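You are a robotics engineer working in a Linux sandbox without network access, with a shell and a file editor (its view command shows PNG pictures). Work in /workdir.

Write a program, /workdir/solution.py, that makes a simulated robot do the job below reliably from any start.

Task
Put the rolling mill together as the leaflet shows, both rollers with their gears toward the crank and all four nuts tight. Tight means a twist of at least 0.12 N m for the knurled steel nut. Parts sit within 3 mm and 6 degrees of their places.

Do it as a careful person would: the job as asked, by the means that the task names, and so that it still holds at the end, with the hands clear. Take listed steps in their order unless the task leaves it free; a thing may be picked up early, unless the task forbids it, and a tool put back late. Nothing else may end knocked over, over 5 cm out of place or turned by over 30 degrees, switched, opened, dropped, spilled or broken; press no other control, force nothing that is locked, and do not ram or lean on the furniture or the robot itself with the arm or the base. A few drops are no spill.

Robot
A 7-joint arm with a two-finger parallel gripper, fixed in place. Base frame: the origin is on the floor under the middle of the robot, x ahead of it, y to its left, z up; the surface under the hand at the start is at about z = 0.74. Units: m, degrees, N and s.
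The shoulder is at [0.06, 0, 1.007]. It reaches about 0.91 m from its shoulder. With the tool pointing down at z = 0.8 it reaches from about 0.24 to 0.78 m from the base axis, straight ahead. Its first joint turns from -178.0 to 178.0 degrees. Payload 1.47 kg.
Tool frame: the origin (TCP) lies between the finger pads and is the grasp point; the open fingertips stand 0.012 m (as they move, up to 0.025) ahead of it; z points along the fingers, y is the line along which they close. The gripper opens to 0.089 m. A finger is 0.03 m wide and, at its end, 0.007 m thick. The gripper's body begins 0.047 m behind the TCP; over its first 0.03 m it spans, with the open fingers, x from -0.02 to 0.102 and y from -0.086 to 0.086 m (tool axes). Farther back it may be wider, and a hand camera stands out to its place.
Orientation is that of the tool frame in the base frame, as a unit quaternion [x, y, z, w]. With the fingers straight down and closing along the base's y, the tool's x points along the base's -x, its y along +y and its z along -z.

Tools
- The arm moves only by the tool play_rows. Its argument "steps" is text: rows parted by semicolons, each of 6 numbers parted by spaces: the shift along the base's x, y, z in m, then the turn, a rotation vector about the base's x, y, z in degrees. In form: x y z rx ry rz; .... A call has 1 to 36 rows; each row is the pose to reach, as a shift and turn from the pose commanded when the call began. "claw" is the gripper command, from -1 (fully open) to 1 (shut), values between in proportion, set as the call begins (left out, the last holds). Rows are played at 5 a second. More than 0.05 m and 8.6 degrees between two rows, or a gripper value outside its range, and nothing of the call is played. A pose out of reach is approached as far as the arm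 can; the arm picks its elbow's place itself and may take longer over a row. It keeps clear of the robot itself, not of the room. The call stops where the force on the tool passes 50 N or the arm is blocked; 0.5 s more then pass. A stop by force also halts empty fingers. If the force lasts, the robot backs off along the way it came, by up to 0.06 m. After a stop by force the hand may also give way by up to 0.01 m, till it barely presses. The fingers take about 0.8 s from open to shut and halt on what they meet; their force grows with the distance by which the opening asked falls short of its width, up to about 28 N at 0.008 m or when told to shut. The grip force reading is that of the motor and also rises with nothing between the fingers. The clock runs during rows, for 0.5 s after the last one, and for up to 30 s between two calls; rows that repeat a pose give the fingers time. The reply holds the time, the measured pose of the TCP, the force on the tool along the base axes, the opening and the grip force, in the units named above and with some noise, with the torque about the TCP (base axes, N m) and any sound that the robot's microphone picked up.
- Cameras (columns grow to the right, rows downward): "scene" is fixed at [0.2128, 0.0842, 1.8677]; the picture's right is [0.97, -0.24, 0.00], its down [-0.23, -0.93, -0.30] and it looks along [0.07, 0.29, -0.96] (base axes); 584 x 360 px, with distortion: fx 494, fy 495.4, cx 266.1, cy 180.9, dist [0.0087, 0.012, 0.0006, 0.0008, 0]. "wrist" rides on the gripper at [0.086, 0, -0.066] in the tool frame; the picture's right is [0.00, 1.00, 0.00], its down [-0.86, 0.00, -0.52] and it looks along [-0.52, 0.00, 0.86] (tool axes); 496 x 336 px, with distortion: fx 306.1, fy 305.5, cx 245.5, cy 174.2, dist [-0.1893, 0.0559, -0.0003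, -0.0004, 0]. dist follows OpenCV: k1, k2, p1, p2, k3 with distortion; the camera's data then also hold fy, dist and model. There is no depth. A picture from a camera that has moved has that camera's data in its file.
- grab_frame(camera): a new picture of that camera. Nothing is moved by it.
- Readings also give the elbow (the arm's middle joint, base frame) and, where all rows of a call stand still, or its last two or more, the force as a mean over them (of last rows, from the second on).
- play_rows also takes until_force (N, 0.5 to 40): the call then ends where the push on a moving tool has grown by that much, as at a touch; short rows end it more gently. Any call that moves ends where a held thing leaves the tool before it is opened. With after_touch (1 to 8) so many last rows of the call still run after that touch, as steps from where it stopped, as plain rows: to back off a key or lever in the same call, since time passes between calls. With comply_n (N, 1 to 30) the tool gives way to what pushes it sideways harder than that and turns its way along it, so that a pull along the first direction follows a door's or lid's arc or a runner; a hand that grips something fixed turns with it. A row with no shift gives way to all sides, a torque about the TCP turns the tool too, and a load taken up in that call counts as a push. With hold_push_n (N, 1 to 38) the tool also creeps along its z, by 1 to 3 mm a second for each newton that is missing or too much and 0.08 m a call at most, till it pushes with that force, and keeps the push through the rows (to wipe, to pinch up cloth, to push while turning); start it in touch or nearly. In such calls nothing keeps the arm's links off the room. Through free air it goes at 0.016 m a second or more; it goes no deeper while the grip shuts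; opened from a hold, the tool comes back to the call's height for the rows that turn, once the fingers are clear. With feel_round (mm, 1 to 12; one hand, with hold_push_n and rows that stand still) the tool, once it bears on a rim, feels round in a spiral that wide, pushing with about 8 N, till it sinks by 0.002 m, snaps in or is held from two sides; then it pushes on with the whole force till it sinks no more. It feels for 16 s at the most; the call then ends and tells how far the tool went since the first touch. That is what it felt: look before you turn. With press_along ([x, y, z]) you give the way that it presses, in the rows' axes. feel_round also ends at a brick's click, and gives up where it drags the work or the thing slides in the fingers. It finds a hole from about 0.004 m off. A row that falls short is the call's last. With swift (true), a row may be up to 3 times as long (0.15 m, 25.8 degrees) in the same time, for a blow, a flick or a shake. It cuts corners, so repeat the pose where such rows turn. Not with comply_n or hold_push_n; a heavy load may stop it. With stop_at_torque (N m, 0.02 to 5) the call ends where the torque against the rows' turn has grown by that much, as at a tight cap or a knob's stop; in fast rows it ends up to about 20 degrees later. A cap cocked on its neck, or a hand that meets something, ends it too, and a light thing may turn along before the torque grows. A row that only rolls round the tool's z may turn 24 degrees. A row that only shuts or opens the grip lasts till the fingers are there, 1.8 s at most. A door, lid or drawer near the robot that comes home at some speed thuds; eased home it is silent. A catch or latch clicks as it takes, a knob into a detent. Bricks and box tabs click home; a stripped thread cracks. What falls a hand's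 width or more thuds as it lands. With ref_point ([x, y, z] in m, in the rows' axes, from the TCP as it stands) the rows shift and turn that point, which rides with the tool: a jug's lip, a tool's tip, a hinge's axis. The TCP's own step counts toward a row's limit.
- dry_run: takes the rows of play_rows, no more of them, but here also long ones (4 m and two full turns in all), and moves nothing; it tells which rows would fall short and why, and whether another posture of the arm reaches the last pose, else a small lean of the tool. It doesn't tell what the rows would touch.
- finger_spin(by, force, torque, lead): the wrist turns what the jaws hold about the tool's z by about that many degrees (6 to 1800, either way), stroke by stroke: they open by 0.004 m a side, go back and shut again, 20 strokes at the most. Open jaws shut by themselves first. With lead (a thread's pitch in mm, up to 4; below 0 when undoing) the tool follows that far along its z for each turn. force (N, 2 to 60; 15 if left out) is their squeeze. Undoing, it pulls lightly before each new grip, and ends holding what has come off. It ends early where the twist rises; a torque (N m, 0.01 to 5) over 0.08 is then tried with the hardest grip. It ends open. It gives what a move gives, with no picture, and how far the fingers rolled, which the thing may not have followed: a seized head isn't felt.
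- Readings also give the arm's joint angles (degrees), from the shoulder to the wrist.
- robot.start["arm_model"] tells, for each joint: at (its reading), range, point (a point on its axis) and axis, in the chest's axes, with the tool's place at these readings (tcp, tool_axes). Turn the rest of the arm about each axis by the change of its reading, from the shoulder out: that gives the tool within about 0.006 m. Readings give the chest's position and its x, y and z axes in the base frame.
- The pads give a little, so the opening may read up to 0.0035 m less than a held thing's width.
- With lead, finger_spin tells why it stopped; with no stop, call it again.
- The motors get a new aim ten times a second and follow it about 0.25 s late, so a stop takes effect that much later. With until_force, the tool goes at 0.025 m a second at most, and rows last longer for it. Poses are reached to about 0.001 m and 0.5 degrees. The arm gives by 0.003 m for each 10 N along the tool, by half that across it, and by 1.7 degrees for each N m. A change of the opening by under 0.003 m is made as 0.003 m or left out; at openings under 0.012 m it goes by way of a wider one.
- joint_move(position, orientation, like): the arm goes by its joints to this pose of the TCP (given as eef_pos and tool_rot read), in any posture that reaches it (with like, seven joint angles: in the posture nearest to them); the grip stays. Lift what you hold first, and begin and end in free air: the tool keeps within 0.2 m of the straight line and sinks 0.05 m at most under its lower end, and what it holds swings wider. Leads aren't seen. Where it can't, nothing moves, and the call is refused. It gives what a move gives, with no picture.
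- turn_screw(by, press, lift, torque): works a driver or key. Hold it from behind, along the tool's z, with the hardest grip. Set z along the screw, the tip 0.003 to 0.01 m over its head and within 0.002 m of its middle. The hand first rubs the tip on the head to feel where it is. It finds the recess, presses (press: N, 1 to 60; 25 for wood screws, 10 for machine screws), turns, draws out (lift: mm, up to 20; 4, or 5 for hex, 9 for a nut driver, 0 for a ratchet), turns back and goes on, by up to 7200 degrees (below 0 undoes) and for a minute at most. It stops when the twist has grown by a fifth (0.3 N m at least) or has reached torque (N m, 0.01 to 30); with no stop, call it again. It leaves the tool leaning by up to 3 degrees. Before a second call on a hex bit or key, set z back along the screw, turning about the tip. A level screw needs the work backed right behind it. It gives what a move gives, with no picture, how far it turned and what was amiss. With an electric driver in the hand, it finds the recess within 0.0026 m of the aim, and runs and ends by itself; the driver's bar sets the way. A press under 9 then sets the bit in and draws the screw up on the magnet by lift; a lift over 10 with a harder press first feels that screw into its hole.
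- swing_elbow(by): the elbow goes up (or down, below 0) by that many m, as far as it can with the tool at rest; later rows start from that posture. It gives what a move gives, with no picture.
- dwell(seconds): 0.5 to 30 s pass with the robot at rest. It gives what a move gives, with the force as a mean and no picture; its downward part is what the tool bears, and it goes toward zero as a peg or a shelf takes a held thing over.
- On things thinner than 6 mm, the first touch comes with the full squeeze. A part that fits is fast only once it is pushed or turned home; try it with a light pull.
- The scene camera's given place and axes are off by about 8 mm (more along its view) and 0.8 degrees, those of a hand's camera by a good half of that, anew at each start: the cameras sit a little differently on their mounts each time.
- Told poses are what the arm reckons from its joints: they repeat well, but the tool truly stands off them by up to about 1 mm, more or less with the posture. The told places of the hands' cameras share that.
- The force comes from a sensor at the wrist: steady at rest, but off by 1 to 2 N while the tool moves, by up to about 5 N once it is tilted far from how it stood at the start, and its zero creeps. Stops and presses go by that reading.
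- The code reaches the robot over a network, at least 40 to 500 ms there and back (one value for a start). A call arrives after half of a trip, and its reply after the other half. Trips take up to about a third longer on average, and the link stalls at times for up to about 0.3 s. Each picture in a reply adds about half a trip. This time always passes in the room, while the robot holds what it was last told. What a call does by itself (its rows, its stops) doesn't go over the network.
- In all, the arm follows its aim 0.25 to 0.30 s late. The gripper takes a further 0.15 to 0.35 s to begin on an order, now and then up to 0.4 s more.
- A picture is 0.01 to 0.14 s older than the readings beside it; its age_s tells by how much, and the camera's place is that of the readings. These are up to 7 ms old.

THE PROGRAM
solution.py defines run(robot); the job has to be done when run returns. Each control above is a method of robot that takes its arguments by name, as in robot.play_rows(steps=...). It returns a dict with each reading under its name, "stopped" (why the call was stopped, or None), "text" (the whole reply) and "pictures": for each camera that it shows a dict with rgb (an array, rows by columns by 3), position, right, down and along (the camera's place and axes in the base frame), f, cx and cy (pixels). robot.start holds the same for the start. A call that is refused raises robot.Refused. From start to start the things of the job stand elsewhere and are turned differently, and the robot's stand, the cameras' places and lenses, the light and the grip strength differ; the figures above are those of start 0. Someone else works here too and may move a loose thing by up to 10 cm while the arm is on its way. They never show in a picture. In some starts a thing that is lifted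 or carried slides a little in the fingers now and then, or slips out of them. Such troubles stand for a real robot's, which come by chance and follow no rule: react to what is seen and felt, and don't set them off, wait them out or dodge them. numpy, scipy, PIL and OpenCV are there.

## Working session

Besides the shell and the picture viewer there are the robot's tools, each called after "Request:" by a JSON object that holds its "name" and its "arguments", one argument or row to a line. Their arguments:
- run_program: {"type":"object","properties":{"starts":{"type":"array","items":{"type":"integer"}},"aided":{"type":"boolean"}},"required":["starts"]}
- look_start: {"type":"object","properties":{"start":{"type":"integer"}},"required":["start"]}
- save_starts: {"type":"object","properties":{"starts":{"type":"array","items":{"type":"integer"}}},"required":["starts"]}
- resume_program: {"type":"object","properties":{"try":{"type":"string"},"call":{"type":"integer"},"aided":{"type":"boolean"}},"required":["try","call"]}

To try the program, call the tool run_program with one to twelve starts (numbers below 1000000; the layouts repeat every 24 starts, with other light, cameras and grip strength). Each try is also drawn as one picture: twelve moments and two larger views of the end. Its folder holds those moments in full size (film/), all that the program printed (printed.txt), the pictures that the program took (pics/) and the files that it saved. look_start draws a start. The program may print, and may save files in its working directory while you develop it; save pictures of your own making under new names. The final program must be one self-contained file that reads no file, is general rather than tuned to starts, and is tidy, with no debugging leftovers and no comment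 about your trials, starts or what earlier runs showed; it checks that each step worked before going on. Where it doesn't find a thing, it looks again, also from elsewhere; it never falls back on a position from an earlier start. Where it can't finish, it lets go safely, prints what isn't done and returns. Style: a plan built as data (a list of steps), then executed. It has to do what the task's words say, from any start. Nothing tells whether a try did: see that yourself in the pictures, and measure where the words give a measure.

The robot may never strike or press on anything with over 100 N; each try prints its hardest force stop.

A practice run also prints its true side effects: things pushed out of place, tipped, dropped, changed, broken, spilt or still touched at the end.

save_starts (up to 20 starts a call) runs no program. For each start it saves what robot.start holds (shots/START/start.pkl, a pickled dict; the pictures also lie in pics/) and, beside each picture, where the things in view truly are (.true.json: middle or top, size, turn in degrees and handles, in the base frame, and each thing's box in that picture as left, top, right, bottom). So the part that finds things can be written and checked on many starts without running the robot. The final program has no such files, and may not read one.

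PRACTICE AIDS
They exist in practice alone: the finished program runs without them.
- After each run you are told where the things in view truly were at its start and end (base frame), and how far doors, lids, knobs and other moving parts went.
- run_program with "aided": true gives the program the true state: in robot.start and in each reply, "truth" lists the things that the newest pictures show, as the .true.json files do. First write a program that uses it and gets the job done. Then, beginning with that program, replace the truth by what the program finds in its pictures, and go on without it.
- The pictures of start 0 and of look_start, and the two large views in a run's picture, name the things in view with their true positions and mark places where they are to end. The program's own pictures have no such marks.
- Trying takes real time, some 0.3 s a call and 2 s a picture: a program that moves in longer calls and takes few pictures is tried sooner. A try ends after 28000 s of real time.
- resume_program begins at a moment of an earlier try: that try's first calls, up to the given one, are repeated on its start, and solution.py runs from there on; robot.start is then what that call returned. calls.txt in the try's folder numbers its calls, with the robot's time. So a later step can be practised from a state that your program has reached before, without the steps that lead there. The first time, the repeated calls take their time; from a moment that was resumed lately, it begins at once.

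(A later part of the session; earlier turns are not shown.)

```bash
cd /workdir && cat src/s3_vision.py
```

```text
# ------------------------------------------------------------------------------ vision

def camera_pose(picture):
    return pose_from(picture['position'], [picture['right'], picture['down'], picture['along']])


class View:
    """A picture with the distortion taken out, and the pose of the camera that took it."""

    def __init__(self, picture, correction=np.eye(4), wood=None):
        rgb = np.asarray(picture['rgb'], np.float32)
        size = np.array(rgb.shape[1::-1])
        lens = np.array([[picture['f'], 0, picture['cx']],
                         [0, picture.get('fy', picture['f']), picture['cy']], [0, 0, 1]])
        self.lens = lens.copy()
        self.lens[:2, 2] += size // 12
        u, v = cv2.initUndistortRectifyMap(lens, np.array(picture.get('dist', [0] * 5), float), None, self.lens,
                                           tuple(size + size // 12 * 2), cv2.CV_32FC1)
        self.rgb = np.maximum(cv2.remap(cv2.GaussianBlur(rgb, (0, 0), 0.6), u, v, cv2.INTER_CUBIC,
                                        borderMode=cv2.BORDER_REPLICATE), 0)
        self.blind = (u < 2) | (v < 2) | (u > size[0] - 3) | (v > size[1] - 3)
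        self.told = camera_pose(picture)
        self.pose = self.told @ correction
        self.colours = colours_of(self.rgb, wood_colour(self.rgb) if wood is None else wood)
        self.hand = [], np.eye(4)

    def pixels(self, points, pose=np.eye(4)):
        seen = carry(inv(self.pose) @ pose, points) @ self.lens.T
        return seen[..., :2] / np.maximum(seen[..., 2:], 10)

    def on_level(self, pixels, height):
        """The points at that height which the pixels show."""
        rays = np.insert(pixels, 2, 1, axis=-1) @ (self.pose[:3, :3] @ inv(self.lens)).T
        return self.pose[:3, 3] + rays * (height - self.pose[2, 3]) / np.minimum(rays[..., 2:], -0.05)

    def slant(self, point):
        """How far from straight above the point is seen."""
        return angle_between(self.pose[:3, 3] - point, Z)

    def scale(self, point):
        """Pixels per mm at that point."""
        return self.lens[0, 0] / max(carry(inv(self.pose), point)[2], 10)

    def sees(self, points):
        """Whether the box round these points overlaps the picture."""
        ahead = carry(inv(self.pose), points)[:, 2].max() > 20
        pixels = self.pixels(points)
        return ahead and (pixels.max(0) > 0).all() and (pixels.min(0) < self.blind.shape[::-1]).all()

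    def fill(self, hulls, pose, corner, size):
        mask = np.zeros(self.blind.shape if size is None else size[::-1], np.uint8)
        for hull in hulls:
            points = np.clip(self.pixels(hull, pose) - corner, -9000, 9000)
            cv2.fillConvexPoly(mask, cv2.convexHull(np.int32(np.round(points * 16))), 1, shift=4)
        return mask

    def silhouette(self, shape, pose, corner=(0, 0), size=None):
        return self.fill([solid.hull for solid in shape], pose, corner, size)

    def coat(self, shape, pose, corner=(0, 0), size=None):
        """The silhouette without the ends of lying rods, which mirror the table."""
        rods = [solid for solid in shape
                if isinstance(solid, Rod) and solid.half[2] > 1 and abs((pose @ solid.frame)[2, 2]) < 0.7]
        ends = [end for rod in rods for end in rod.ends_facing(carry(inv(pose), self.pose[:3, 3]))]
        return self.silhouette(shape, pose, corner, size) & ~self.fill(ends, pose, corner, size)


def sample(image, pixels, outside=0):
    """Values of an image at pixels given as an array of n by m by 2."""
    return cv2.remap(np.float32(image), np.float32(pixels), None, cv2.INTER_LINEAR, borderValue=outside)


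def visible(view, points, things):
    """Which of the points lie in the picture with neither the hand nor one of the things before them."""
    shown = sample(view.blind, view.pixels(points)[None], 1)[0] < 0.1
    for shape, pose in [view.hand, *things]:
        eye, local = carry(inv(pose), view.pose[:3, 3]), carry(inv(pose), points)
        for solid in shape:
            shown[shown] = ~solid.hides(eye, local[shown])
    return shown


def outline(view, shape, pose, others):
    """The edges of a shape that a view shows: points, their pixels, normals there, and weights."""
    eye = carry(inv(pose), view.pose[:3, 3])
    step = 3 / view.scale(pose[:3, 3])
    pieces = [(*solid.edges(eye, step), solid.crisp) for solid in shape if solid.crisp]
    points, ways = (np.vstack([piece[k] for piece in pieces]) for k in (0, 1))
    weights = np.hstack([np.full(len(piece[0]), piece[2]) for piece in pieces])
    pixels, shown = view.pixels(points, pose), visible(view, carry(pose, points), [(shape, pose), *others])
    ways = view.pixels(points + 0.1 * ways, pose) - pixels
    normals = ways[:, ::-1] * (-1, 1) / (norm(ways, axis=1, keepdims=True) + 1e-9)
    return points[shown], pixels[shown], normals[shown], weights[shown]


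def seek_edges(view, pixels, normals, reach, colour=None, mask=None):
    """How far along each normal the picture has an edge, and how clear that edge is.

    On the border of the mask, an edge counts for more where the colour lies on its inner side.
    """
    steps = np.arange(-reach - 3, reach + 3.1, 0.5)
    lines = pixels[:, None] + normals[:, None] * steps[:, None]
    beside = normals[:, None, ::-1] * (1, -1)
    profile = sum(sample(view.rgb, lines + k * beside) for k in (-1, 0, 1)) / 3
    profile /= profile.mean((1, 2), keepdims=True) + 40
    slope = norm(profile[:, 6:-4] - profile[:, 4:-6], axis=2)
    before, middle, after, steps = slope[:, :-2], slope[:, 1:-1], slope[:, 2:], steps[6:-6]
    favour = np.ones_like(middle)
    if colour:
        inner = sample(mask, pixels[:, None] + normals[:, None] * [[-2.5], [2.5]]) @ (1, -1)
        total = np.cumsum(sample(view.colours[colour], lines), axis=1)
        fall = (2 * total[:, 6:-6] - total[:, :-12] - total[:, 12:]) / 6
        favour = np.where(abs(inner[:, None]) > 0.9, np.clip(0.15 + fall * inner[:, None], 0.05, 1), 1)
    score = ((middle >= before) & (middle > after)) * np.sqrt(middle) * favour * np.exp(-(steps / reach) ** 2)
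    best = np.arange(len(pixels)), score.argmax(1)
    bend = np.minimum(before[best] - 2 * middle[best] + after[best], -1e-9)
    offsets = steps[best[1]] + np.clip(0.25 * (before[best] - after[best]) / bend, -0.25, 0.25)
    return offsets, np.clip((middle[best] - 0.02) / 0.1, 0, 1) * (score[best] > 0) * favour[best]


def adjust(blocks, reach, stiffness):
    """Least squares that discount far offsets. Gives the change, and the share of edges that are as expected."""
    slopes, offsets, weights, clear = map(np.concatenate, zip(*blocks))
    change = np.zeros(slopes.shape[1])
    for _ in range(6):
        trust = weights.clip(0) * clear / (1 + (3 * (offsets - slopes @ change) / reach) ** 2) ** 1.5
        change = np.linalg.solve(slopes.T @ (slopes * trust[:, None]) + stiffness * np.eye(len(change)),
                                 slopes.T @ (trust * offsets))
    found = (clear > 0.15) & ((abs(offsets - slopes @ change) < 0.8) | (weights < 0))
    return change, np.average(found == (weights > 0), weights=abs(weights))


def motions_in(frame, freedoms):
    """Unit shifts and turns (named x, y, z and a, b, c) of a frame, as its parent sees them."""
    motions = []
    for letter in freedoms:
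        index = 'xyzabc'.index(letter)
        axis = frame[:3, index % 3]
        motions.append(np.r_[axis, 0, 0, 0] if index < 3 else np.r_[np.cross(frame[:3, 3], np.radians(axis)), axis])
    return np.array(motions)


def edge_equations(view, shape, pose, motions, reach, colour, others):
    """For each edge point: its response to the motions, its offset, its weight and how clear it is."""
    points, pixels, normals, weights = outline(view, shape, pose, others)
    if len(points) < 8:
        return None
    points = carry(inv(view.pose) @ pose, points)
    slopes = []
    for motion in motions:
        moved = (motion[:3] + np.cross(np.radians(motion[3:]), points)) @ view.lens.T
        slopes.append(((moved[:, :2] - pixels * moved[:, 2:]) * normals).sum(1) / points[:, 2])
    mask = view.coat(shape, pose) if colour else None
    offsets, clear = seek_edges(view, pixels, normals, reach, colour, mask)
    return np.array(slopes).T, offsets, weights, clear


def fit(views, shape, pose, freedoms, reaches, axes=np.eye(4), colour=None, others=(), stiffness=0.05):
    """Moves a shape, with the given freedoms along `axes`, till its edges lie on those in the views.

    Returns its pose and the share of its edges that were found.
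    """
    share = 0
    for reach in reaches:
        pivot = pose_of(hull_of(shape, pose).mean(0), axes[:3, :3])
        blocks = [edge_equations(view, shape, pose, motions_in(inv(view.pose) @ pivot, freedoms), reach, colour, others)
                  for view in views]
        if not any(blocks):
            return pose, 0
        change, share = adjust(filter(None, blocks), reach, stiffness)
        pose = pivot @ twist(change @ motions_in(np.eye(4), freedoms)) @ inv(pivot) @ pose
    return pose, share


def calibrate(views, things, reaches, colour=None):
    """Fits, all at once, the camera's place on its mount, the table's height and the things on it.

    Moves the views' cameras; returns the things' poses and the share of edges that were found.
    """
    shapes, poses = map(list, zip(*things))
    for reach in reaches:
        blocks = []
        for view, (k, shape) in itertools.product(views, enumerate(shapes)):
            if view.sees(hull_of(shape, poses[k])):
                motions = np.vstack([motions_in(inv(view.pose) @ shift(poses[k][:3, 3]), 'xycz'), -np.eye(6)])
                rows = edge_equations(view, shape, poses[k], motions, reach, colour, [(shapes[0], poses[0])])
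                if rows:
                    slopes = np.zeros((len(rows[0]), 3 * len(shapes) + 7))
                    slopes[:, 3 * k:3 * k + 3], slopes[:, -7:] = rows[0][:, :3], rows[0][:, 3:]
                    blocks.append((slopes, *rows[1:]))
        change, share = adjust(blocks, reach, 0.02)
        for k, (x, y, yaw) in enumerate(change[:-7].reshape(-1, 3)):
            place = poses[k][:3, 3]
            poses[k] = shift(place + (x, y, change[-7])) @ turn(Z, yaw) @ shift(-place) @ poses[k]
        for view in views:
            view.pose = view.pose @ twist(change[-6:])
    return poses, share


def ramp(value, low, high):
    return np.clip((value - low) / (high - low), 0, 1)


def wood_colour(rgb):
    """The usual colour of the table: the median of a picture's warm pixels."""
    red, green, blue = np.moveaxis(rgb, 2, 0)
    warm = (red > 1.08 * green) & (green > 1.08 * blue) & (red < 1.7 * green) & (green < 1.7 * blue)
    return np.median(rgb[warm], axis=0) if warm.mean() > 0.02 else np.array([110.0, 87.0, 66.0])


def colours_of(rgb, wood):
    """How far each pixel has each of the parts' colours, judged against the table's wood."""
    red, green, blue = np.moveaxis(np.log((cv2.GaussianBlur(rgb, (0, 0), 0.7) + 10) / (wood + 10)), 2, 0)
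    warm, yellow = red - blue, 2 * green - red - blue
    glare = ramp(rgb[..., 0], 210, 230) * ramp(green, 0.45, 0.65)
    woody = np.float32((warm > -0.28) & (warm < 0.15))
    sheen = cv2.blur(np.float32(warm) * woody, (45, 45)) / (cv2.blur(woody, (45, 45)) + 0.05)
    grey = ramp(sheen - warm, 0.09, 0.27) * ramp(-yellow, -0.22, -0.12)
    gleam = ramp(green, 0.12, 0.3) * ramp(yellow, 0.05, 0.13) * ramp(warm, -0.05, 0.08)
    ruddy = ramp(warm, 0.16, 0.32) * ramp(yellow, -0.25, -0.1)
    return {'bronze': np.maximum(np.maximum(ruddy, gleam) * ramp(-yellow, -0.42, -0.28), 0.8 * glare),
            'brass': np.maximum(ramp(yellow, 0.2, 0.4) * ramp(warm, -0.15, 0.1), 0.8 * glare),
            'green': ramp(green - red, 0.17, 0.27) * ramp(cv2.blur(yellow, (3, 3)), 0.02, 0.09) * ramp(-warm, 0.1, 0.25),
            'red': ramp(-yellow, 0.18, 0.45) * ramp(red - green, 0.05, 0.2),
            'grey': np.maximum(grey * (1 - glare), ramp(-green, 0.65, 0.95) * ramp(-warm, -0.25, -0.1)),
            'paper': ramp(-warm, 0.1, 0.25),
            'steel': np.maximum(grey, glare)}


def stencils(view, patches, pose):
    """A window round a part; in it, where each of its colours should be, and a rim where none should."""
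    pixels = view.pixels(np.vstack([hull_of(shape, pose) for shape in patches.values()]))
    corner = np.floor(pixels.min(0)) - 6
    size = np.minimum(np.ceil(pixels.max(0)) + 7 - corner, 700).astype(int)
    insides, whole = {}, np.zeros(size[::-1], np.uint8)
    for colour, shape in reversed(patches.items()):
        if colour:
            insides[colour] = (view.coat(shape, pose, corner, size) > 0) & ~grown(whole, 1)
        whole |= view.silhouette(shape, pose, corner, size)
    return corner, size, insides, grown(whole, 5) & ~grown(whole, 1)


def grown(mask, pixels):
    return cv2.dilate(mask, np.ones((3, 3)), iterations=pixels) > 0


def window(image, corner, size):
    return cv2.warpAffine(np.float32(image), np.c_[np.eye(2), -np.asarray(corner)], tuple(size))


def agreement(view, patches, pose, masked):
    """How well a part at that pose explains the view (1 at best), and how much of it shows."""
    corner, size, insides, rim = stencils(view, patches, pose)
    clear = window(~masked, corner, size)
    scores, shown = [], []
    for colour, inside in insides.items():
        seen = window(view.colours[colour], corner, size) * clear
        within, around = ((seen * area).sum() / max((clear * area).sum(), 1) for area in (inside, rim))
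        scores.append(within - around)
        shown.append((clear * inside).sum() / max(inside.sum(), 1))
    return np.mean(scores), np.mean(shown)


def match(view, patches, poses, play, masked):
    """Slides each pose of a part over the view, by `play` pixels each way; gives the best score and pose."""
    evidence = {colour: np.where(masked, 0, view.colours[colour] - 0.5) for colour in patches if colour}
    best = -1, None
    for pose in poses:
        corner, size, insides, rim = stencils(view, patches, pose)
        response = 0
        for colour, inside in insides.items():
            stencil = np.float32(inside / max(inside.sum(), 1) - rim / max(rim.sum(), 1))
            field = window(evidence[colour], corner - play, size + 2 * play)
            response += cv2.matchTemplate(field, stencil, cv2.TM_CCORR)
        _, score, _, spot = cv2.minMaxLoc(response / len(insides))
        if score > best[0]:
            middle = hull_of(next(iter(patches.values())), pose).mean(0)
            best = score, shift(view.on_level(view.pixels(middle) + spot - play, middle[2]) - middle) @ pose
    return best


def climb(views, masks, kind, point, count):
    """Poses of a part, anywhere over a point and turned any way, that cover most of its colour in the views."""
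    chance = np.random.default_rng(0)
    skin = chance.choice(np.vstack([solid.cloud for solid in kind.patches[kind.colour]]), 100) - kind.middle
    tints = [view.colours[kind.colour] * ~masked for view, masked in zip(views, masks)]

    def cover(guesses):
        points = guesses[:, None, :3] + skin @ Rotation.from_rotvec(-guesses[:, 3:], degrees=True).as_matrix()
        return sum(sample(tint, view.pixels(points)).mean(1) for view, tint in zip(views, tints))

    guesses = np.c_[point + chance.uniform((-20, -20, -10), (20, 20, 90), (300, 3)), chance.normal(0, 120, (300, 3))]
    scores = cover(guesses)
    for step in np.geomspace(12, 1, 100):
        trials = guesses + step * chance.normal(0, (1, 1, 1, 3, 3, 3), guesses.shape)
        guesses, scores = np.where(((now := cover(trials)) > scores)[:, None], trials, guesses), np.maximum(now, scores)
    best = [k for k in np.argsort(-scores)[:count] if scores[k] > 0.25 * len(views)]
    return [twist(guess) @ shift(-kind.middle) for guess in guesses[best]]


def blobs(view, colour, masked):
    """The half sizes, areas and middles of the unmasked patches of a colour, the largest first."""
    mask = cv2.morphologyEx(np.uint8((view.colours[colour] > 0.5) & ~masked), cv2.MORPH_OPEN, np.ones((2, 2)))
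    stats = cv2.connectedComponentsWithStats(cv2.morphologyEx(mask, cv2.MORPH_CLOSE, np.ones((5, 5))))[2][1:]
    return [(row[2:4] // 2, row[4], row[:2] + row[2:4] / 2) for row in stats[np.argsort(-stats[:, 4])]]
```

```bash
cd /workdir && cat src/s4_bench.py src/s5_arm.py
```

```text
# --------------------------------------------------------------------- what is on the bench

LIKELY, SURE = 0.5, 0.68


@dataclass(eq=False)
class Part:
    """A part as it was seen: `score` tells how surely, `sharpness` how well placed the camera was.

    One that is `askew` is in none of its rests: it leans on something or lies on it.
    """
    kind: Kind
    pose: np.ndarray
    score: float = 1.0
    sharpness: float = 0.0
    askew: bool = False

    @property
    def middle(self):
        return carry(self.pose, self.kind.middle)

    @property
    def thing(self):
        return self.kind.shape, self.pose

    def turned(self, degrees):
        return shift(self.middle) @ turn(Z, degrees) @ shift(-self.middle) @ self.pose

    @property
    def period(self):
        """The turn about the vertical after which the part looks the same."""
        return self.kind.symmetry if abs(self.pose[2, 2]) > 0.99 else 360


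def covered(view, things):
    """The pixels that lie off the picture, on the hand or on one of the things."""
    mask = view.blind | grown(view.silhouette(*view.hand), 4)
    for shape, pose in things:
        if view.sees(hull_of(shape, pose)):
            mask = mask | grown(view.silhouette(shape, pose), 2)
    return mask


class Bench:
    """The mill, the things that stand fixed round it, and the parts as they were last seen."""

    def __init__(self, mill):
        self.mill, self.level = mill, mill[2, 3]
        self.fixtures = [(MILL, mill)]
        self.fitted, self.loose, self.upset = [], [], set()

    def built(self):
        return self.fixtures + [part.thing for part in self.fitted]

    def things(self, but=None):
        return self.built() + [part.thing for part in self.loose if part is not but]

    def known(self):
        return [part for part in self.fitted + self.loose if part.score > SURE]

    def lacks(self, kind):
        return sum(part.kind is kind for part in self.known()) < kind.count

    def rests(self, kind):
        """The ways in which a kind of part may lie; once it is among the upset ones, that is any way."""
        return kind.rests if kind in self.upset else kind.rests[:1]

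    def find_leaflet(self, views):
        """Places the leaflet by the two corners on which it stands."""
        grid = np.stack(np.meshgrid(np.arange(-480, 400, 2.0), np.arange(110, 320, 2.0), 0), -1)[:, :, 0]
        votes = 0
        for view in views:
            evidence = np.where(covered(view, self.fixtures), 0, view.colours['paper'] - 0.5)
            votes += sample(evidence, view.pixels(grid, self.mill))
        paper = np.uint8(votes > 0)
        for operation, size in ((cv2.MORPH_OPEN, 2), (cv2.MORPH_CLOSE, 3), (cv2.MORPH_OPEN, 3)):
            paper = cv2.morphologyEx(paper, operation, np.ones((size, size)))
        count, labels, stats, _ = cv2.connectedComponentsWithStats(paper)
        if count < 2:
            return False
        points = grid[labels == 1 + stats[1:, 4].argmax()]
        left, right = (points[(points @ (side, 1, 0)).argmin()] for side in (0.6, -0.6))
        sheet = self.mill @ shift((left + right) / 2) @ turn(Z, heading(right - left)) @ turn(X, -SHEET_LEAN)
        self.fixtures += [(SHEET, sheet), (SHEET_FOOT, sheet @ turn(X, SHEET_LEAN))]
        return True

    def lay(self, kind, rest, point):
        """A part in that rest with its middle over the point, on the table or on the tray."""
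        on_tray = TRAY[0].distance(carry(inv(self.mill), point)[None] * (1, 1, 0) + 3 * Z)[0] < -2
        return Part(kind, shift(point[:2] - carry(rest, kind.middle)[:2], self.level + TRAY_LIFT * on_tray) @ rest)

    def round_about(self, part):
        """What may stand between the camera and a part."""
        return [thing for thing in self.things(but=part) if norm(thing[1][:3, 3] - part.middle) < 250]

    def off_limits(self, view):
        """The pixels that show no place on the bench."""
        floor = view.on_level(np.dstack(np.indices(view.blind.shape)[::-1]), self.level)
        return BENCH.excess(carry(inv(self.mill @ BENCH.frame), floor)).max(2) > 0

    def explained(self, view):
        """The pixels that can't show an unknown part: those on a known thing count only if they have its colour."""
        masked = self.off_limits(view) | covered(view, [(MILL_STEEL, self.mill), *self.fixtures[1:]])
        coats = [(*patch, part.pose) for part in self.known() for patch in part.kind.patches.items()]
        for colour, shape, pose in [('green', MILL_BASE, self.mill), *coats]:
            if view.sees(hull_of(shape, pose)):
                tinted = grown(np.uint8(view.colours[colour] > 0.3), 1) if colour else True
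                masked |= grown(view.silhouette(shape, pose), 3) & tinted
        return masked

    def settle(self, view, part, masked, play=8):
        """The resting part as the view shows it: the best of several fits near the pose that it has."""
        kind, fits = part.kind, []
        turns, freedoms = ([0], 'xy') if part.period < 90 else ([0, -3, 3, -6, 6], 'xyc')
        near = self.round_about(part)
        for pose in [part.pose] + [match(view, kind.patches, [part.turned(a)], play, masked)[1] for a in turns]:
            pose, share = fit([view], kind.shape, pose, freedoms, (4, 3, 2, 1.5), colour=kind.colour, others=near)
            fits.append((share, *agreement(view, kind.patches, pose, masked), pose))
        share, score, shown, pose = max(fits, key=lambda found: found[0] + found[1] / 2)
        sharpness = view.scale(part.middle) * (shown * np.cos(np.radians(view.slant(part.middle)))) ** 2
        return Part(kind, pose, score * min(1, shown / 0.8) * min(1.25, 0.5 + share), sharpness)

    def search(self, view, part, masked, play):
        """The part, in the same rest but turned any way, as it best explains the view; or None."""
        poses = [part.turned(yaw) for yaw in range(0, part.period - 5, 12)]
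        score, pose = match(view, part.kind.patches, poses, play, masked)
        return self.settle(view, Part(part.kind, pose), masked) if score > 0.35 else None

    def sight(self, view, kind, blob, masked):
        """The parts of that kind, one for each of its rests at most, that could explain a patch of its colour."""
        play, area, middle = blob
        spot = view.on_level(middle, self.level + 10)
        parts = [self.lay(kind, rest, spot) for rest in self.rests(kind) if view.slant(spot) < 42]
        return [self.search(view, part, masked, play) for part in parts
                if 0.3 < area / max(view.silhouette(kind.patches[kind.colour], part.pose).sum(), 1) < 8]

    def odd_spots(self, kind, views):
        """The places where the views show a kind's colour with no known thing to explain it, the likeliest first."""
        found, spots = [], []
        for view in views:
            for _, area, middle in blobs(view, kind.colour, self.explained(view)):
                spot = view.on_level(middle, self.level + 20)
                usual = view.silhouette(kind.patches[kind.colour], self.lay(kind, kind.rests[0], spot).pose).sum()
                if 0.2 < area / max(usual, 1) < 3 and BENCH.distance(carry(inv(self.mill), spot[None]))[0] < -30:
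                    found.append((abs(np.log(area / usual)) + view.slant(spot) / 30, spot))
        for _, spot in sorted(found, key=lambda pair: pair[0]):
            if all(norm(spot - other) > 40 for other in spots):
                spots.append(spot)
        return spots

    def examine(self, kind, point, views):
        """Finds the part of that kind near a point by views from all round, the first from above; or None.

        It is taken to be in one of its rests unless another pose does clearly better.
        """
        before = [part for part in self.loose if part.kind is kind and norm(part.middle - point) < 6]
        self.loose = [part for part in self.loose if part not in before]
        masks = [self.explained(view) for view in views]
        near = self.built() + [part.thing for part in self.loose if part.score > SURE and norm(part.middle - point) < 250]

        def merit(guess):
            fits = [fit([view], *guess.thing, 'xy', (2, 1.5), colour=kind.colour, others=near) for view in views]
            return np.mean([share + np.prod(agreement(view, kind.patches, pose, masked)) / 2
                            for view, masked, (pose, share) in zip(views, masks, fits)]) - 0.1 * guess.askew

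        fits = [fit(views, kind.shape, pose, 'xyzabc', (6, 4, 3, 2, 1.5), colour=kind.colour, others=near)
                for pose in climb(views, masks, kind, point, 30)]
        guesses = [Part(kind, pose, askew=True) for pose, _ in sorted(fits, key=lambda pair: -pair[1])[:8]]
        guesses += [self.search(views[0], self.lay(kind, rest, point), masks[0], 14) for rest in kind.rests]
        rated = [(merit(guess), guess) for guess in guesses if guess]
        dev_examine(self, kind, point, views, rated)  #DEV
        best = max([(0.6, next((part for part in before if not part.askew), None)), *rated], key=lambda pair: pair[0])[1]
        if best:
            self.loose = [part for part in self.loose if part.score > SURE or norm(part.middle - best.middle) > 40] + [best]
        return best

    def height_of(self, part, highest, views):
        """How far above its place on the mill the views show a part, or None if they don't show it there."""
        kind, found = part.kind, []
        skin = np.vstack([solid.cloud for solid in kind.patches[kind.colour]])
        others = [thing for thing in self.built() if thing[1] is not part.pose]
        for height in (0, *range(5, int(highest) + 5, 3)):
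            pose, rows = shift(0, 0, height) @ part.pose, []
            for view in views:
                shown = visible(view, carry(pose, skin), [(kind.shape, pose)] + others)
                tint = sample(view.colours[kind.colour], view.pixels(skin, pose)[None])[0] @ shown / max(shown.sum(), 1)
                _, share = fit([view], kind.shape, pose, 'xy', (2, 1.5), others=others, stiffness=20)
                rows.append((tint, share, shown.sum() + 1e-6))
            tint, share = np.average(np.array(rows)[:, :2], axis=0, weights=np.array(rows)[:, 2])
            found.append((tint + share + 0.12 * (height == 0), height))
        merit, height = max(found)
        log(' seated', len(views), 'at 0: %.2f' % found[0][0], 'above: %.2f h %d' % max(found[1:]), quiet=True)  #DEV
        return height if merit > 0.92 else None

    def update(self, view):
        """Finds the loose parts afresh wherever the view shows the table."""
        masked = self.off_limits(view) | covered(view, self.built())
        doubted = [part for part in self.loose if view.sees(hull_of(*part.thing)) and view.slant(part.middle) < 40
                   and agreement(view, part.kind.patches, part.pose, masked)[1] > 0.8]
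        self.loose = [part for part in self.loose if part not in doubted]
        for _ in range(2):
            rest = masked | covered(view, [part.thing for part in self.loose])
            found = [part for kind in KINDS for blob in blobs(view, kind.colour, rest)
                     for part in self.sight(view, kind, blob, rest) if part and part.score > LIKELY]
            self.admit(view, sorted(found, key=lambda part: (0.35 - part.score) * view.silhouette(*part.thing).sum()))
        for old in doubted:
            same = [part for part in self.loose if part.kind is old.kind and norm(part.middle - old.middle) < 6]
            if same and old.sharpness * old.score > same[0].sharpness * same[0].score:
                self.loose[self.loose.index(same[0])] = old
            elif not same and agreement(view, old.kind.patches, old.pose, masked)[0] > 0.3 and old.score > SURE:
                self.admit(view, [old])

    def admit(self, view, parts):
        """Adds those of the parts, in their order, that don't lie where another one does."""
        for part in parts:
            inside = view.silhouette(*part.thing) > 0
            taken = sum(view.silhouette(*other.thing) for other in self.loose if norm(other.middle - part.middle) < 100)
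            if (inside * taken > 0).sum() < 0.3 * inside.sum():
                self.loose.append(part)


# ----------------------------------------------------------------------------- the arm

class Setback(Exception):
    """Something didn't work; it may be tried again."""


class Linkage:
    """The arm's kinematics, with its third joint kept at zero."""

    def __init__(self, start):
        model = start['arm_model']
        chest = pose_of(1000 * np.array(start['chest position']), np.array(start['chest axes']).T)
        self.told = np.array(model['at'])
        self.limits = np.array(model['range']) + (7, -7)
        self.limits[3], self.limits[5, 0] = (40, 160), 12
        self.points = carry(chest, 1000 * np.array(model['point']))
        self.axes = np.array(model['axis']) @ chest[:3, :3].T
        self.axes /= norm(self.axes, axis=1, keepdims=True)
        self.tool = chest @ pose_from(model['tcp'], model['tool_axes'])
        self.shoulder = self.points[1]

    def forward(self, angles):
        """The tool's pose, and a point and the axis of each joint."""
        pose, points, axes = np.eye(4), [], []
        for point, axis, angle in zip(self.points, self.axes, angles - self.told):
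            points.append(carry(pose, point))
            axes.append(pose[:3, :3] @ axis)
            step = turn(axis, angle)
            step[:3, 3] = point - step[:3, :3] @ point
            pose = pose @ step
        return pose @ self.tool, np.array(points), np.array(axes)

    def solve(self, target):
        """Joint angles that reach the pose with room to spare, or None."""
        wrist = carry(target, -250 * Z) - self.shoulder
        if norm(wrist) > 730:
            return None
        angles = np.array([heading(wrist), 20, 0, 90, 0, 70, 0])
        angles[6] = heading(self.forward(angles)[0][:3, :3].T @ target[:3, 0])
        for _ in range(25):
            pose, points, axes = self.forward(angles)
            error = np.r_[target[:3, 3] - pose[:3, 3], 5 * rotation_vector(target @ inv(pose))]
            if norm(error) < 0.2:
                angles = (angles + 180) % 360 - 180
                return angles if ((angles > self.limits[:, 0]) & (angles < self.limits[:, 1])).all() else None
            slopes = np.r_[np.radians(np.cross(axes, pose[:3, 3] - points)).T, 5 * axes.T] * (np.arange(7) != 2)
            change = slopes.T @ np.linalg.solve(slopes @ slopes.T + 0.02 * np.eye(6), error)
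            angles = angles + change * min(1, 25 / abs(change).max())
        return None


class Arm:
    """Moves the tool and the jaws, and takes the wrist camera's pictures.

    `pose` is where the tool is; `aim`, from which rows count, is where it was told to be.
    """

    def __init__(self, robot):
        self.robot = robot
        self.linkage = Linkage(robot.start)
        self.read(robot.start)
        self.mount = inv(self.pose) @ camera_pose(robot.start['pictures']['wrist'])
        self.mounts, self.correction, self.wood = [], np.eye(4), None

    def read(self, reply):
        self.reply = reply
        axes = Rotation.from_quat(reply['tool_rot']).as_matrix()
        self.pose = self.aim = pose_of(1000 * np.array(reply['eef_pos']), axes)
        self.angles = np.array(reply['joint angles'])
        self.width = 1000 * reply['width']
        self.force = np.array(reply.get('mean force', reply['wrist_force']))

    def play(self, poses, **options):
        """Plays one row for each pose. Tells whether all were played."""
        start = self.aim
        rows = [np.r_[(pose - start)[:3, 3] / 1000, rotation_vector(pose @ inv(start))] for pose in poses]
        self.read(self.robot.play_rows(steps=';'.join(' '.join(f'{x:.5f}' for x in row) for row in rows), **options))
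        if "on the row's line" in (self.reply['stopped'] or ''):
            line = between([start] + poses, 0.1)
            self.aim = min(line, key=lambda pose: norm((pose - self.pose)[:3, 3]))
        elif not self.reply['stopped'] and 'out of reach' not in self.reply['text']:
            self.aim = poses[-1]
            return True
        return False

    def follow(self, path, step, **options):
        """Goes through the poses, `step` mm to a row at most. Tells whether it got to the last."""
        poses = between([self.aim, *path], step)
        return all(self.play(poses[k:k + 35] + poses[k:k + 35][-1:], **options) for k in range(0, len(poses), 35))

    def go(self, *path, step=20):
        if not self.follow(path, step) and (self.reply['stopped'] or norm((self.pose - path[-1])[:3, 3]) > 3):
            raise Setback('the arm was stopped: ' + (self.reply['stopped'] or 'out of reach'))

    def touches(self, pose, force, step):
        """Moves toward a pose till the push has grown by that force. Tells whether it did."""
        return not self.follow([pose], step, until_force=force)

    def swing(self, pose, angles):
        """Goes to a pose by the joints, in the posture nearest to those angles; by rows if that is refused."""
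        try:
            self.read(self.robot.joint_move(position=(pose[:3, 3] / 1000).tolist(), like=angles.tolist(),
                                            orientation=Rotation.from_matrix(pose[:3, :3]).as_quat().tolist()))
        except self.robot.Refused:
            log('  REFUSED swing', self.angles, angles, quiet=True)  #DEV
            self.go(*(self.linkage.forward(way)[0] for way in waypoints([self.angles, angles], 8)[:-1]), pose)
        if self.reply['stopped']:
            raise Setback('the arm was stopped: ' + self.reply['stopped'])
        self.aim = pose

    def set_jaws(self, opening):
        self.play([self.aim], claw=1 - opening / 44.5)

    def look(self):
        """The wrist camera's view, once the arm has come to rest."""
        self.robot.dwell(seconds=0.8)
        picture = self.robot.grab_frame(camera='wrist')['pictures']['wrist']
        view = View(picture, self.correction, self.wood)
        self.mounts.append(inv(self.pose) @ view.told)
        mounts = np.array(self.mounts)
        axes = Rotation.from_matrix(mounts[:, :3, :3]).mean().as_matrix()
        self.mount = pose_of(np.median(mounts[:, :3, 3], axis=0), axes)
        self.pose = view.told @ inv(self.mount)
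        view.hand = jaws(round(self.width)), self.pose
        view.raw = picture  #DEV
        return view
```

```bash
cd /workdir && cat src/s6_grasp.py src/s7_scout.py
```

```text
# ---------------------------------------------------------------------- choosing a grasp

SAFE_HEIGHT = 168


@dataclass(eq=False)
class Grasp:
    """The tool's pose in a part's frame, and the jaws' width when shut and when open."""
    tool: np.ndarray
    width: float
    opening: float
    cost: float
    rough: bool

    @property
    def hand(self):
        return WRIST + jaws(self.opening)


@dataclass(eq=False)
class Stance:
    """Where the tool takes or leaves a part; it comes down from `hover` by way of `via`, and goes back so."""
    part: np.ndarray
    tool: np.ndarray
    via: np.ndarray
    hover: np.ndarray
    cost: float


class Space:
    """The surfaces of things, to keep clear of. With slack, they count as that much farther off."""

    def __init__(self, things, slack=0):
        self.slack = slack
        points = np.vstack([carry(pose, solid.cloud) for shape, pose in things for solid in shape])
        self.tree = cKDTree(points, leafsize=32, balanced_tree=False, compact_nodes=False)

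    def clearance(self, shape, pose, enough=5):
        """How much room a shape has, counted up to what is enough."""
        least, back = enough, inv(pose)
        middles = carry(pose, np.array([solid.frame[:3, 3] for solid in shape]))
        for solid, middle in zip(shape, middles):
            near = self.tree.query_ball_point(middle, solid.radius + least, return_sorted=False)
            if near:
                least = min(least, solid.distance(carry(back, self.tree.data[near])).min() + self.slack)
            if least < 0:
                break
        return least


@functools.cache
def surface_of(kind):
    return Space([(kind.shape, np.eye(4))])


def grasps_at(kind, grip, angle, aside, deep, askew=(0, 0, 0)):
    """The sound grasps, wide and narrow, from that side of a grip, that far off its middle and that deep."""
    tip, rough = fingertip(grip.width), grip.rough or any(askew)
    tool = grip.frame @ turn(Y, angle) @ turn(np.array(askew, float), 1) @ shift(aside, 0, deep - tip)
    held = carry(inv(tool), grip.points)[:, ::2] - (0, tip)
    held = held[(abs(held[:, 0]) < 14.5) & (held[:, 1] < -0.5) & (held[:, 1] > -32)]
    if len(held) == 0 or norm(np.ptp(held, axis=0)) < 4.5 or held[:, 1].min() > -4:
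        return []
    lever = norm(carry(inv(tool), kind.middle)[::2] - (0, tip) - held.mean(0))
    cost = 12 / norm(np.ptp(held, axis=0)) + 8 / -held[:, 1].min() + (lever / 18) ** 2 + abs(aside) / 25
    cost += 1.5 * (grip is not kind.grips[0]) + 1.5 * (grip.width > 60) + 4 * rough
    openings = min(grip.width + max(8, 0.3 * grip.width), 88), grip.width + 4.5
    return [Grasp(tool, grip.width, opening, cost + 2 * rank, rough) for rank, opening in enumerate(openings)
            if surface_of(kind).clearance(WRIST + jaws(opening), tool @ shift(0, 0, tip - fingertip(opening))) > 1]


@functools.cache
def grasps_of(kind):
    """An even spread of the ways to hold a kind of part."""
    asides, depths = (0, -5, 5, -11, 11, -17, 17, -25, 25), (-8, -3, 0, 2, 4, 6, 9, 12)
    ways = itertools.product(kind.grips, range(0, 360, 15), asides, depths)
    return [grasp for way in ways for grasp in grasps_at(kind, *way)]


def odd_grasps(kind, chance):
    """Rough grasps drawn by chance from between those of the even spread, for a part in a tight corner."""
    ways = chance.uniform((0, -25, -8, -8, 0, -8), (360, 25, 12, 8, 0, 8), (8000, 6))
    return [grasp for way in ways for grasp in grasps_at(kind, chance.choice(kind.grips), *way[:3], way[3:])]


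@functools.cache
def hand_corners(width, opening):
    points = hull_of(jaws(width) + jaws(opening) + WRIST, np.eye(4))
    return points[ConvexHull(points).vertices]


class Site:
    """A place where a part is taken from or put; it tells how the arm can hold the part there.

    Its role is 'source', 'stop' (on the table, on the way), 'seat' (on the mill) or 'stuck' (above its seat).
    Poses of the tool near the shunned ones cost more.
    """

    def __init__(self, role, kind, pose, space, level, linkage, shunned):
        self.role, self.kind, self.space = role, kind, space
        self.level, self.linkage, self.shunned = level, linkage, shunned
        self.poses = np.array([pose @ turn(Z, angle) for angle in range(0, 360, kind.symmetry)])
        self.guesses, self.stance = functools.cache(self.guesses), functools.cache(self.stance)

    def guesses(self, grasp):
        """A least cost for each of the part's like poses, from the tool's lean and heading alone."""
        tools = self.poses @ grasp.tool
        lean = np.degrees(np.arccos(np.clip(-tools[:, 2, 2], -1, 1)))
        outward = (tools[:, :2, 3] - self.linkage.shoulder[:2]) / norm(tools[0, :2, 3] - self.linkage.shoulder[:2])
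        lowest = (tools[:, 2, :3] @ hand_corners(grasp.width, grasp.opening).T).min(1) + tools[:, 2, 3]
        costs = (lean / 35) ** 2 + 8 * tools[:, 2, 1] ** 2 + 0.3 * (1 - (tools[:, :2, 0] * outward).sum(1))
        costs += 1.5 * (self.role == 'stop' and abs(self.poses[0, 2, 2] - self.kind.rests[0][2, 2]) > 0.1)
        allowed = (lean < 92) & (lowest > self.level + 1.4) & (not (grasp.rough and self.role == 'seat'))
        return np.where(allowed, costs, np.inf)

    def stance(self, grasp):
        """The best stance for a grasp, or None."""
        best, guesses = None, self.guesses(grasp)
        for k in np.argsort(guesses):
            if guesses[k] >= (best.cost - 0.1 if best else np.inf):
                break
            stance = self.try_stance(grasp, self.poses[k], guesses[k])
            if stance and (not best or stance.cost < best.cost):
                best = stance
        return best

    def try_stance(self, grasp, part, cost):
        """The stance for one of the part's like poses, if the hand has room there and a way out; or None."""
        for drop in range(0, 28, 3) if self.role == 'seat' and self.kind.slides else (0,):
            tool = shift(0, 0, drop) @ part @ grasp.tool
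            room = self.space.clearance(grasp.hand, tool)
            if room > (1.5 if self.role == 'seat' else 0.8):
                break
        else:
            return None
        angles = self.posture(tool)
        if angles is None:
            return None
        cost += drop / 12 + max(abs(angles[6]) - 140, 0) / 30 + max(30 - angles[5], 0) / 20
        cost += 2 * sum(norm((tool - other)[:3, 3]) < 25 and norm(rotation_vector(tool @ inv(other))) < 10
                        for other in self.shunned)
        lowest = min(hull_of(grasp.hand, tool)[:, 2].min(), hull_of(self.kind.shape, part)[:, 2].min() + drop)
        for rank, (via, hover) in enumerate(self.ways_out(tool, self.level + SAFE_HEIGHT - lowest)):
            if self.posture(via @ tool) is not None and self.posture(hover @ tool) is not None:
                least = self.room_along(grasp, part, tool, between([np.eye(4), via], 8) + between([via, hover], 15))
                if least > 0.8:
                    cost += 3 * max(1 - min(room, least) / 4, 0) + min(rank, 1)
                    return Stance(part, tool, via @ tool, hover @ tool, cost)
        return None

    def ways_out(self, tool, rise):
        """Pairs of shifts for the tool, first to a point on the way and then to its hover; the plainest first."""
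        ways, pulls = [min(60, rise) * Z], [0]
        if self.role == 'source':
            ways += [-length * tool[:3, 2] + 5 * Z for length in (55, 110)]
            ways += [length * np.cross(tool[:3, 1], Z) + 8 * Z for length in (-30, 30, -60, 60)]
            ways += [length * tool[:3, 1] + 28 * Z for length in (-40, 40)]
            pulls += [0.07 * (self.linkage.shoulder - tool[:3, 3])[:2]]
        return [(shift(way), shift(way[:2] + pull, rise)) for pull in pulls for way in ways]

    def posture(self, tool):
        """Joint angles for a pose, or None where there are none or the forearm would come too near to something."""
        angles = self.linkage.solve(tool)
        if angles is None:
            return None
        joints = self.linkage.forward(angles)[1]
        forearm = np.linspace(joints[3], joints[5], 8)
        room = min(*self.space.tree.query(forearm, distance_upper_bound=76)[0], forearm[-1, 2] - self.level)
        return angles if room > 75 else None

    def room_along(self, grasp, part, tool, steps):
        """The least room that the hand has on its way out; none if the part itself would catch."""
        least = np.inf
        snug = min(self.space.clearance(self.kind.shape, shift(0, 0, 8) @ part) - 0.5, 1)
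        for step in steps:
            least = min(least, self.space.clearance(grasp.hand, step @ tool))
            withdrawn = grasp.tool @ inv(tool) @ step @ tool
            if least < 0.8 or surface_of(self.kind).clearance(jaws(grasp.opening), withdrawn, 1) < 0.5:
                return 0
            if self.role == 'source' and self.space.clearance(self.kind.shape, step @ part, 2) < snug:
                return 0
        return least


def transfer(source, target, grasps, limit):
    """The cheapest of the grasps, under a limit, that suits both sites: (cost, grasp), or None."""
    bounds = [grasp.cost + source.guesses(grasp).min() + target.guesses(grasp).min() for grasp in grasps]
    best = None
    for k in np.argsort(bounds):
        if bounds[k] >= limit - 0.3:
            break
        if source.stance(grasps[k]) and target.stance(grasps[k]):
            cost = grasps[k].cost + source.stance(grasps[k]).cost + target.stance(grasps[k]).cost
            if cost < limit:
                best, limit = (cost, grasps[k]), cost
    return best


def cheapest(source, targets, grasps, limit):
    """Of targets given with their onward costs, the best to go to: (whole cost, target, grasp), or None."""
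    moves = [(onward + found[0], target, found[1]) for onward, target in targets
             if (found := transfer(source, target, grasps, limit))]
    return min(moves, key=lambda move: move[0], default=None)


# ------------------------------------------------------------------------ looking round

MILL_VIEWS = [(135, 260, 0), (90, 200, 0), (90, 260, 31), (30, 260, 0),
              (-30, 260, 0), (-90, 260, 31), (-90, 200, 0), (-135, 260, 0)]
BENCH_VIEWS = [(0, -130), (210, -130), (420, -130), (420, 110), (210, 110),
               (0, 110), (-210, 110), (-420, 110), (-420, -130), (-210, -130)]
TABLE_GUESS = 740


def spot_mill(view):
    """The mill's pose as a single view shows it, or None. Its front is turned more toward the robot than away."""
    masked = view.blind | grown(view.silhouette(*view.hand), 12)
    best = LIKELY, None
    for play, area, middle in blobs(view, 'green', masked)[:5]:
        spot = view.on_level(middle, TABLE_GUESS + BASE_TOP) - BASE_TOP * Z
        poses = [shift(spot) @ turn(Z, heading(spot) - yaw) for yaw in range(6, 180, 6)]
        if norm(spot[:2]) < 1000 and 0.4 < area / max(view.silhouette(MILL_BASE, poses[0]).sum(), 1) < 3:
            best = max(best, match(view, {'green': MILL_BASE}, poses, play, masked), key=lambda pair: pair[0])
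    log('spot_mill', best[0])  #DEV
    return best[1]


class Scout:
    """Carries the hand from place to place over the bench, and finds what lies there."""

    def __init__(self, robot):
        self.robot, self.arm = robot, Arm(robot)
        self.home, self.bench, self.load, self.mill_views = self.arm.angles, None, None, []

    def space(self, but=None, slack=0):
        return Space(self.bench.things(but) + [(TRAY, self.bench.mill)], slack)

    def room(self, space, tool):
        """How far the hand, with its load, would be from the things, and how high over the table."""
        pieces = [(jaws(89) + WRIST, tool)] + ([(self.load.kind.shape, tool @ self.load.pose)] if self.load else [])
        return np.array([min(space.clearance(*piece, 20) for piece in pieces),
                         min(hull_of(*piece)[:, 2].min() for piece in pieces) - self.bench.level])

    def travel(self, goal, opening=None):
        """Swings the tool to a pose by its joints, drawn up as far as the mill and the leaflet need."""
        linkage, space = self.arm.linkage, Space(self.bench.built())
        start, end = self.arm.angles, linkage.solve(goal)
        if end is None:
            raise Setback('a pose is out of reach')
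        at_ends = [self.room(space, tool) for tool in (linkage.forward(start)[0], goal)]
        needed = np.min([*at_ends, (20, SAFE_HEIGHT)], axis=0) - 3
        for raised in (0, 3, 6, 10, 15, 22, 30):
            lift = raised * np.array([0, -1, 0, 0, 0, 1, 0])
            corners = [start, start + lift, end + lift, end]
            if all((self.room(space, linkage.forward(angles)[0]) >= needed).all() for angles in waypoints(corners, 4)):
                if opening and abs(opening - self.arm.width) > 1:
                    self.arm.set_jaws(opening)
                for angles in waypoints(corners, np.array([40] * 6 + [360]))[:-1]:
                    self.arm.swing(linkage.forward(angles)[0], angles)
                self.arm.swing(goal, end)
                log('travel', raised, 'J', self.arm.angles, 'dJ %.0f' % abs(self.arm.angles - end).max(), 'err', show(inv(goal) @ self.arm.pose), quiet=True)  #DEV
                return
        raise Setback('there is no clear way for the hand')

    def look_at(self, point, ways):
        """A view of the point in the first feasible way (heading, distance, tilt of the tool), or None."""
        space = Space(self.bench.built())
        for yaw, distance, tilt in ways:
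            axes = turn(Z, yaw) @ turn(Y, -tilt) @ turn(X, 180)
            camera = axes @ self.arm.mount
            tool = shift(point - distance * camera[:3, 2] - camera[:3, 3]) @ axes
            if self.arm.linkage.solve(tool) is not None and (self.room(space, tool) > (15, SAFE_HEIGHT - 3)).all():
                self.travel(tool, 89)
                return self.arm.look()
        return None

    def look_down(self, point, distance, yaw=None):
        """A view of the point from as straight above as the arm can get."""
        outward = heading(point - self.arm.linkage.shoulder)
        yaws = [outward if yaw is None else yaw, *(outward + aside for aside in (0, 60, -60, 120, -120))]
        return self.look_at(point, [(yaw, distance, tilt) for tilt in (31, 40, 20, 50, 10, 60, 70) for yaw in yaws])

    def look_round(self, point):
        """Slanting views of the point from up to four sides."""
        outward = heading(point - self.arm.linkage.shoulder)
        stands = [(distance, tilt) for tilt in (0, 10) for distance in (220, 250, 290)]
        views = [self.look_at(point, [(outward + yaw, *stand) for stand in stands]) for yaw in (-135, -45, 45, 135)]
        for view in views: view and picture(view, 'round', [(SPRING.shape, shift(point))])  #DEV
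        return [view for view in views if view]

    def glimpses(self):
        """Views of both cameras, with the arm where it began and swung to either side."""
        for swing in (0, -30, 30, -60, 60):
            angles = self.home + swing * np.eye(7)[0]
            self.arm.swing(self.arm.linkage.forward(angles)[0], angles)
            yield self.arm.look()
            yield View(self.robot.grab_frame(camera='scene')['pictures']['scene'])

    def sight_mill(self):
        """A close view of the mill and its pose there: from above or, where its paint glares, from a side."""
        for rough in map(spot_mill, self.glimpses()):
            for aside in () if rough is None else (0, 90, -90):
                self.bench, point = Bench(rough), rough[:3, 3]
                view = self.look_at(point, [(heading(point) + aside, 340, 0)]) if aside else self.look_down(point, 360)
                mill = view and spot_mill(view)
                if mill is not None:
                    return view, mill
        raise Setback('the mill is not to be seen')

    def find_mill(self):
        """Finds the mill, first roughly and then from all round, which also tells how the wrist camera sits."""
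        arm = self.arm
        view, mill = self.sight_mill()
        arm.wood = wood_colour(view.rgb)
        self.bench = Bench(fit([view], MILL, mill, 'xyc', (8, 5, 3), colour='green')[0])
        mill, ahead = self.bench.mill, heading(self.bench.mill[:3, 1])
        views = [self.look_at(carry(mill, np.array([10, 0, 200 - distance / 2])), [(ahead + yaw, distance, tilt)])
                 for yaw, distance, tilt in MILL_VIEWS]
        self.mill_views = views = [view for view in views if view]
        (mill,), _ = calibrate(views, [(MILL_BASE, mill)], (30, 20, 12, 8), 'green')
        (mill,), share = calibrate(views, [(MILL, mill)], (6, 4, 3, 2, 1.5))
        self.bench, arm.correction = Bench(mill), inv(views[0].told) @ views[0].pose
        log('mill', show(mill), 'share %.2f' % share, 'views', len(views), 'mount', show(arm.correction))  #DEV
        if share < 0.4:
            raise Setback('the pictures of the mill do not agree')

    def sweep(self, offset=(0, 0)):
        """Views of the whole bench from above."""
        points = [carry(self.bench.mill, np.r_[np.add(place, offset), 0]) for place in BENCH_VIEWS]
        views = [self.look_down(point, 330, heading(self.bench.mill[:3, 1])) for point in points]
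        return [view for view in views if view]

    def look_over(self, kind, offset=(0, 0)):
        """Finds the loose parts afresh and, while one of that kind is missing, examines odd spots of its colour."""
        bench, views = self.bench, self.sweep(offset)
        for view in views:
            bench.update(view)
        for spot in bench.odd_spots(kind, views)[:4]:
            if bench.lacks(kind) and (view := self.look_down(spot, 290)):
                bench.examine(kind, spot, [view, *self.look_round(spot)])

    def survey(self):
        """Finds the leaflet and the parts, and makes the mill's pose finer with the help of their edges."""
        views = self.sweep()
        for final in (False, True):
            if not self.bench.find_leaflet(views):
                raise Setback('the leaflet is not to be seen')
            for view in views + self.mill_views:
                self.bench.update(view)
            if not final:
                crisp = [part.thing for part in self.bench.loose if part.kind in (*BARS, BRIDGE)]
                poses, _ = calibrate(views + self.mill_views, [(MILL, self.bench.mill)] + crisp, (3, 2, 1.5, 1.5))
                self.bench, self.arm.correction = Bench(poses[0]), inv(views[0].told) @ views[0].pose
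        log('mill', show(self.bench.mill), 'views', len(views), 'mount', show(self.arm.correction))  #DEV
        log('parts', [sum(part.kind is kind for part in self.bench.loose) for kind in KINDS])  #DEV
```

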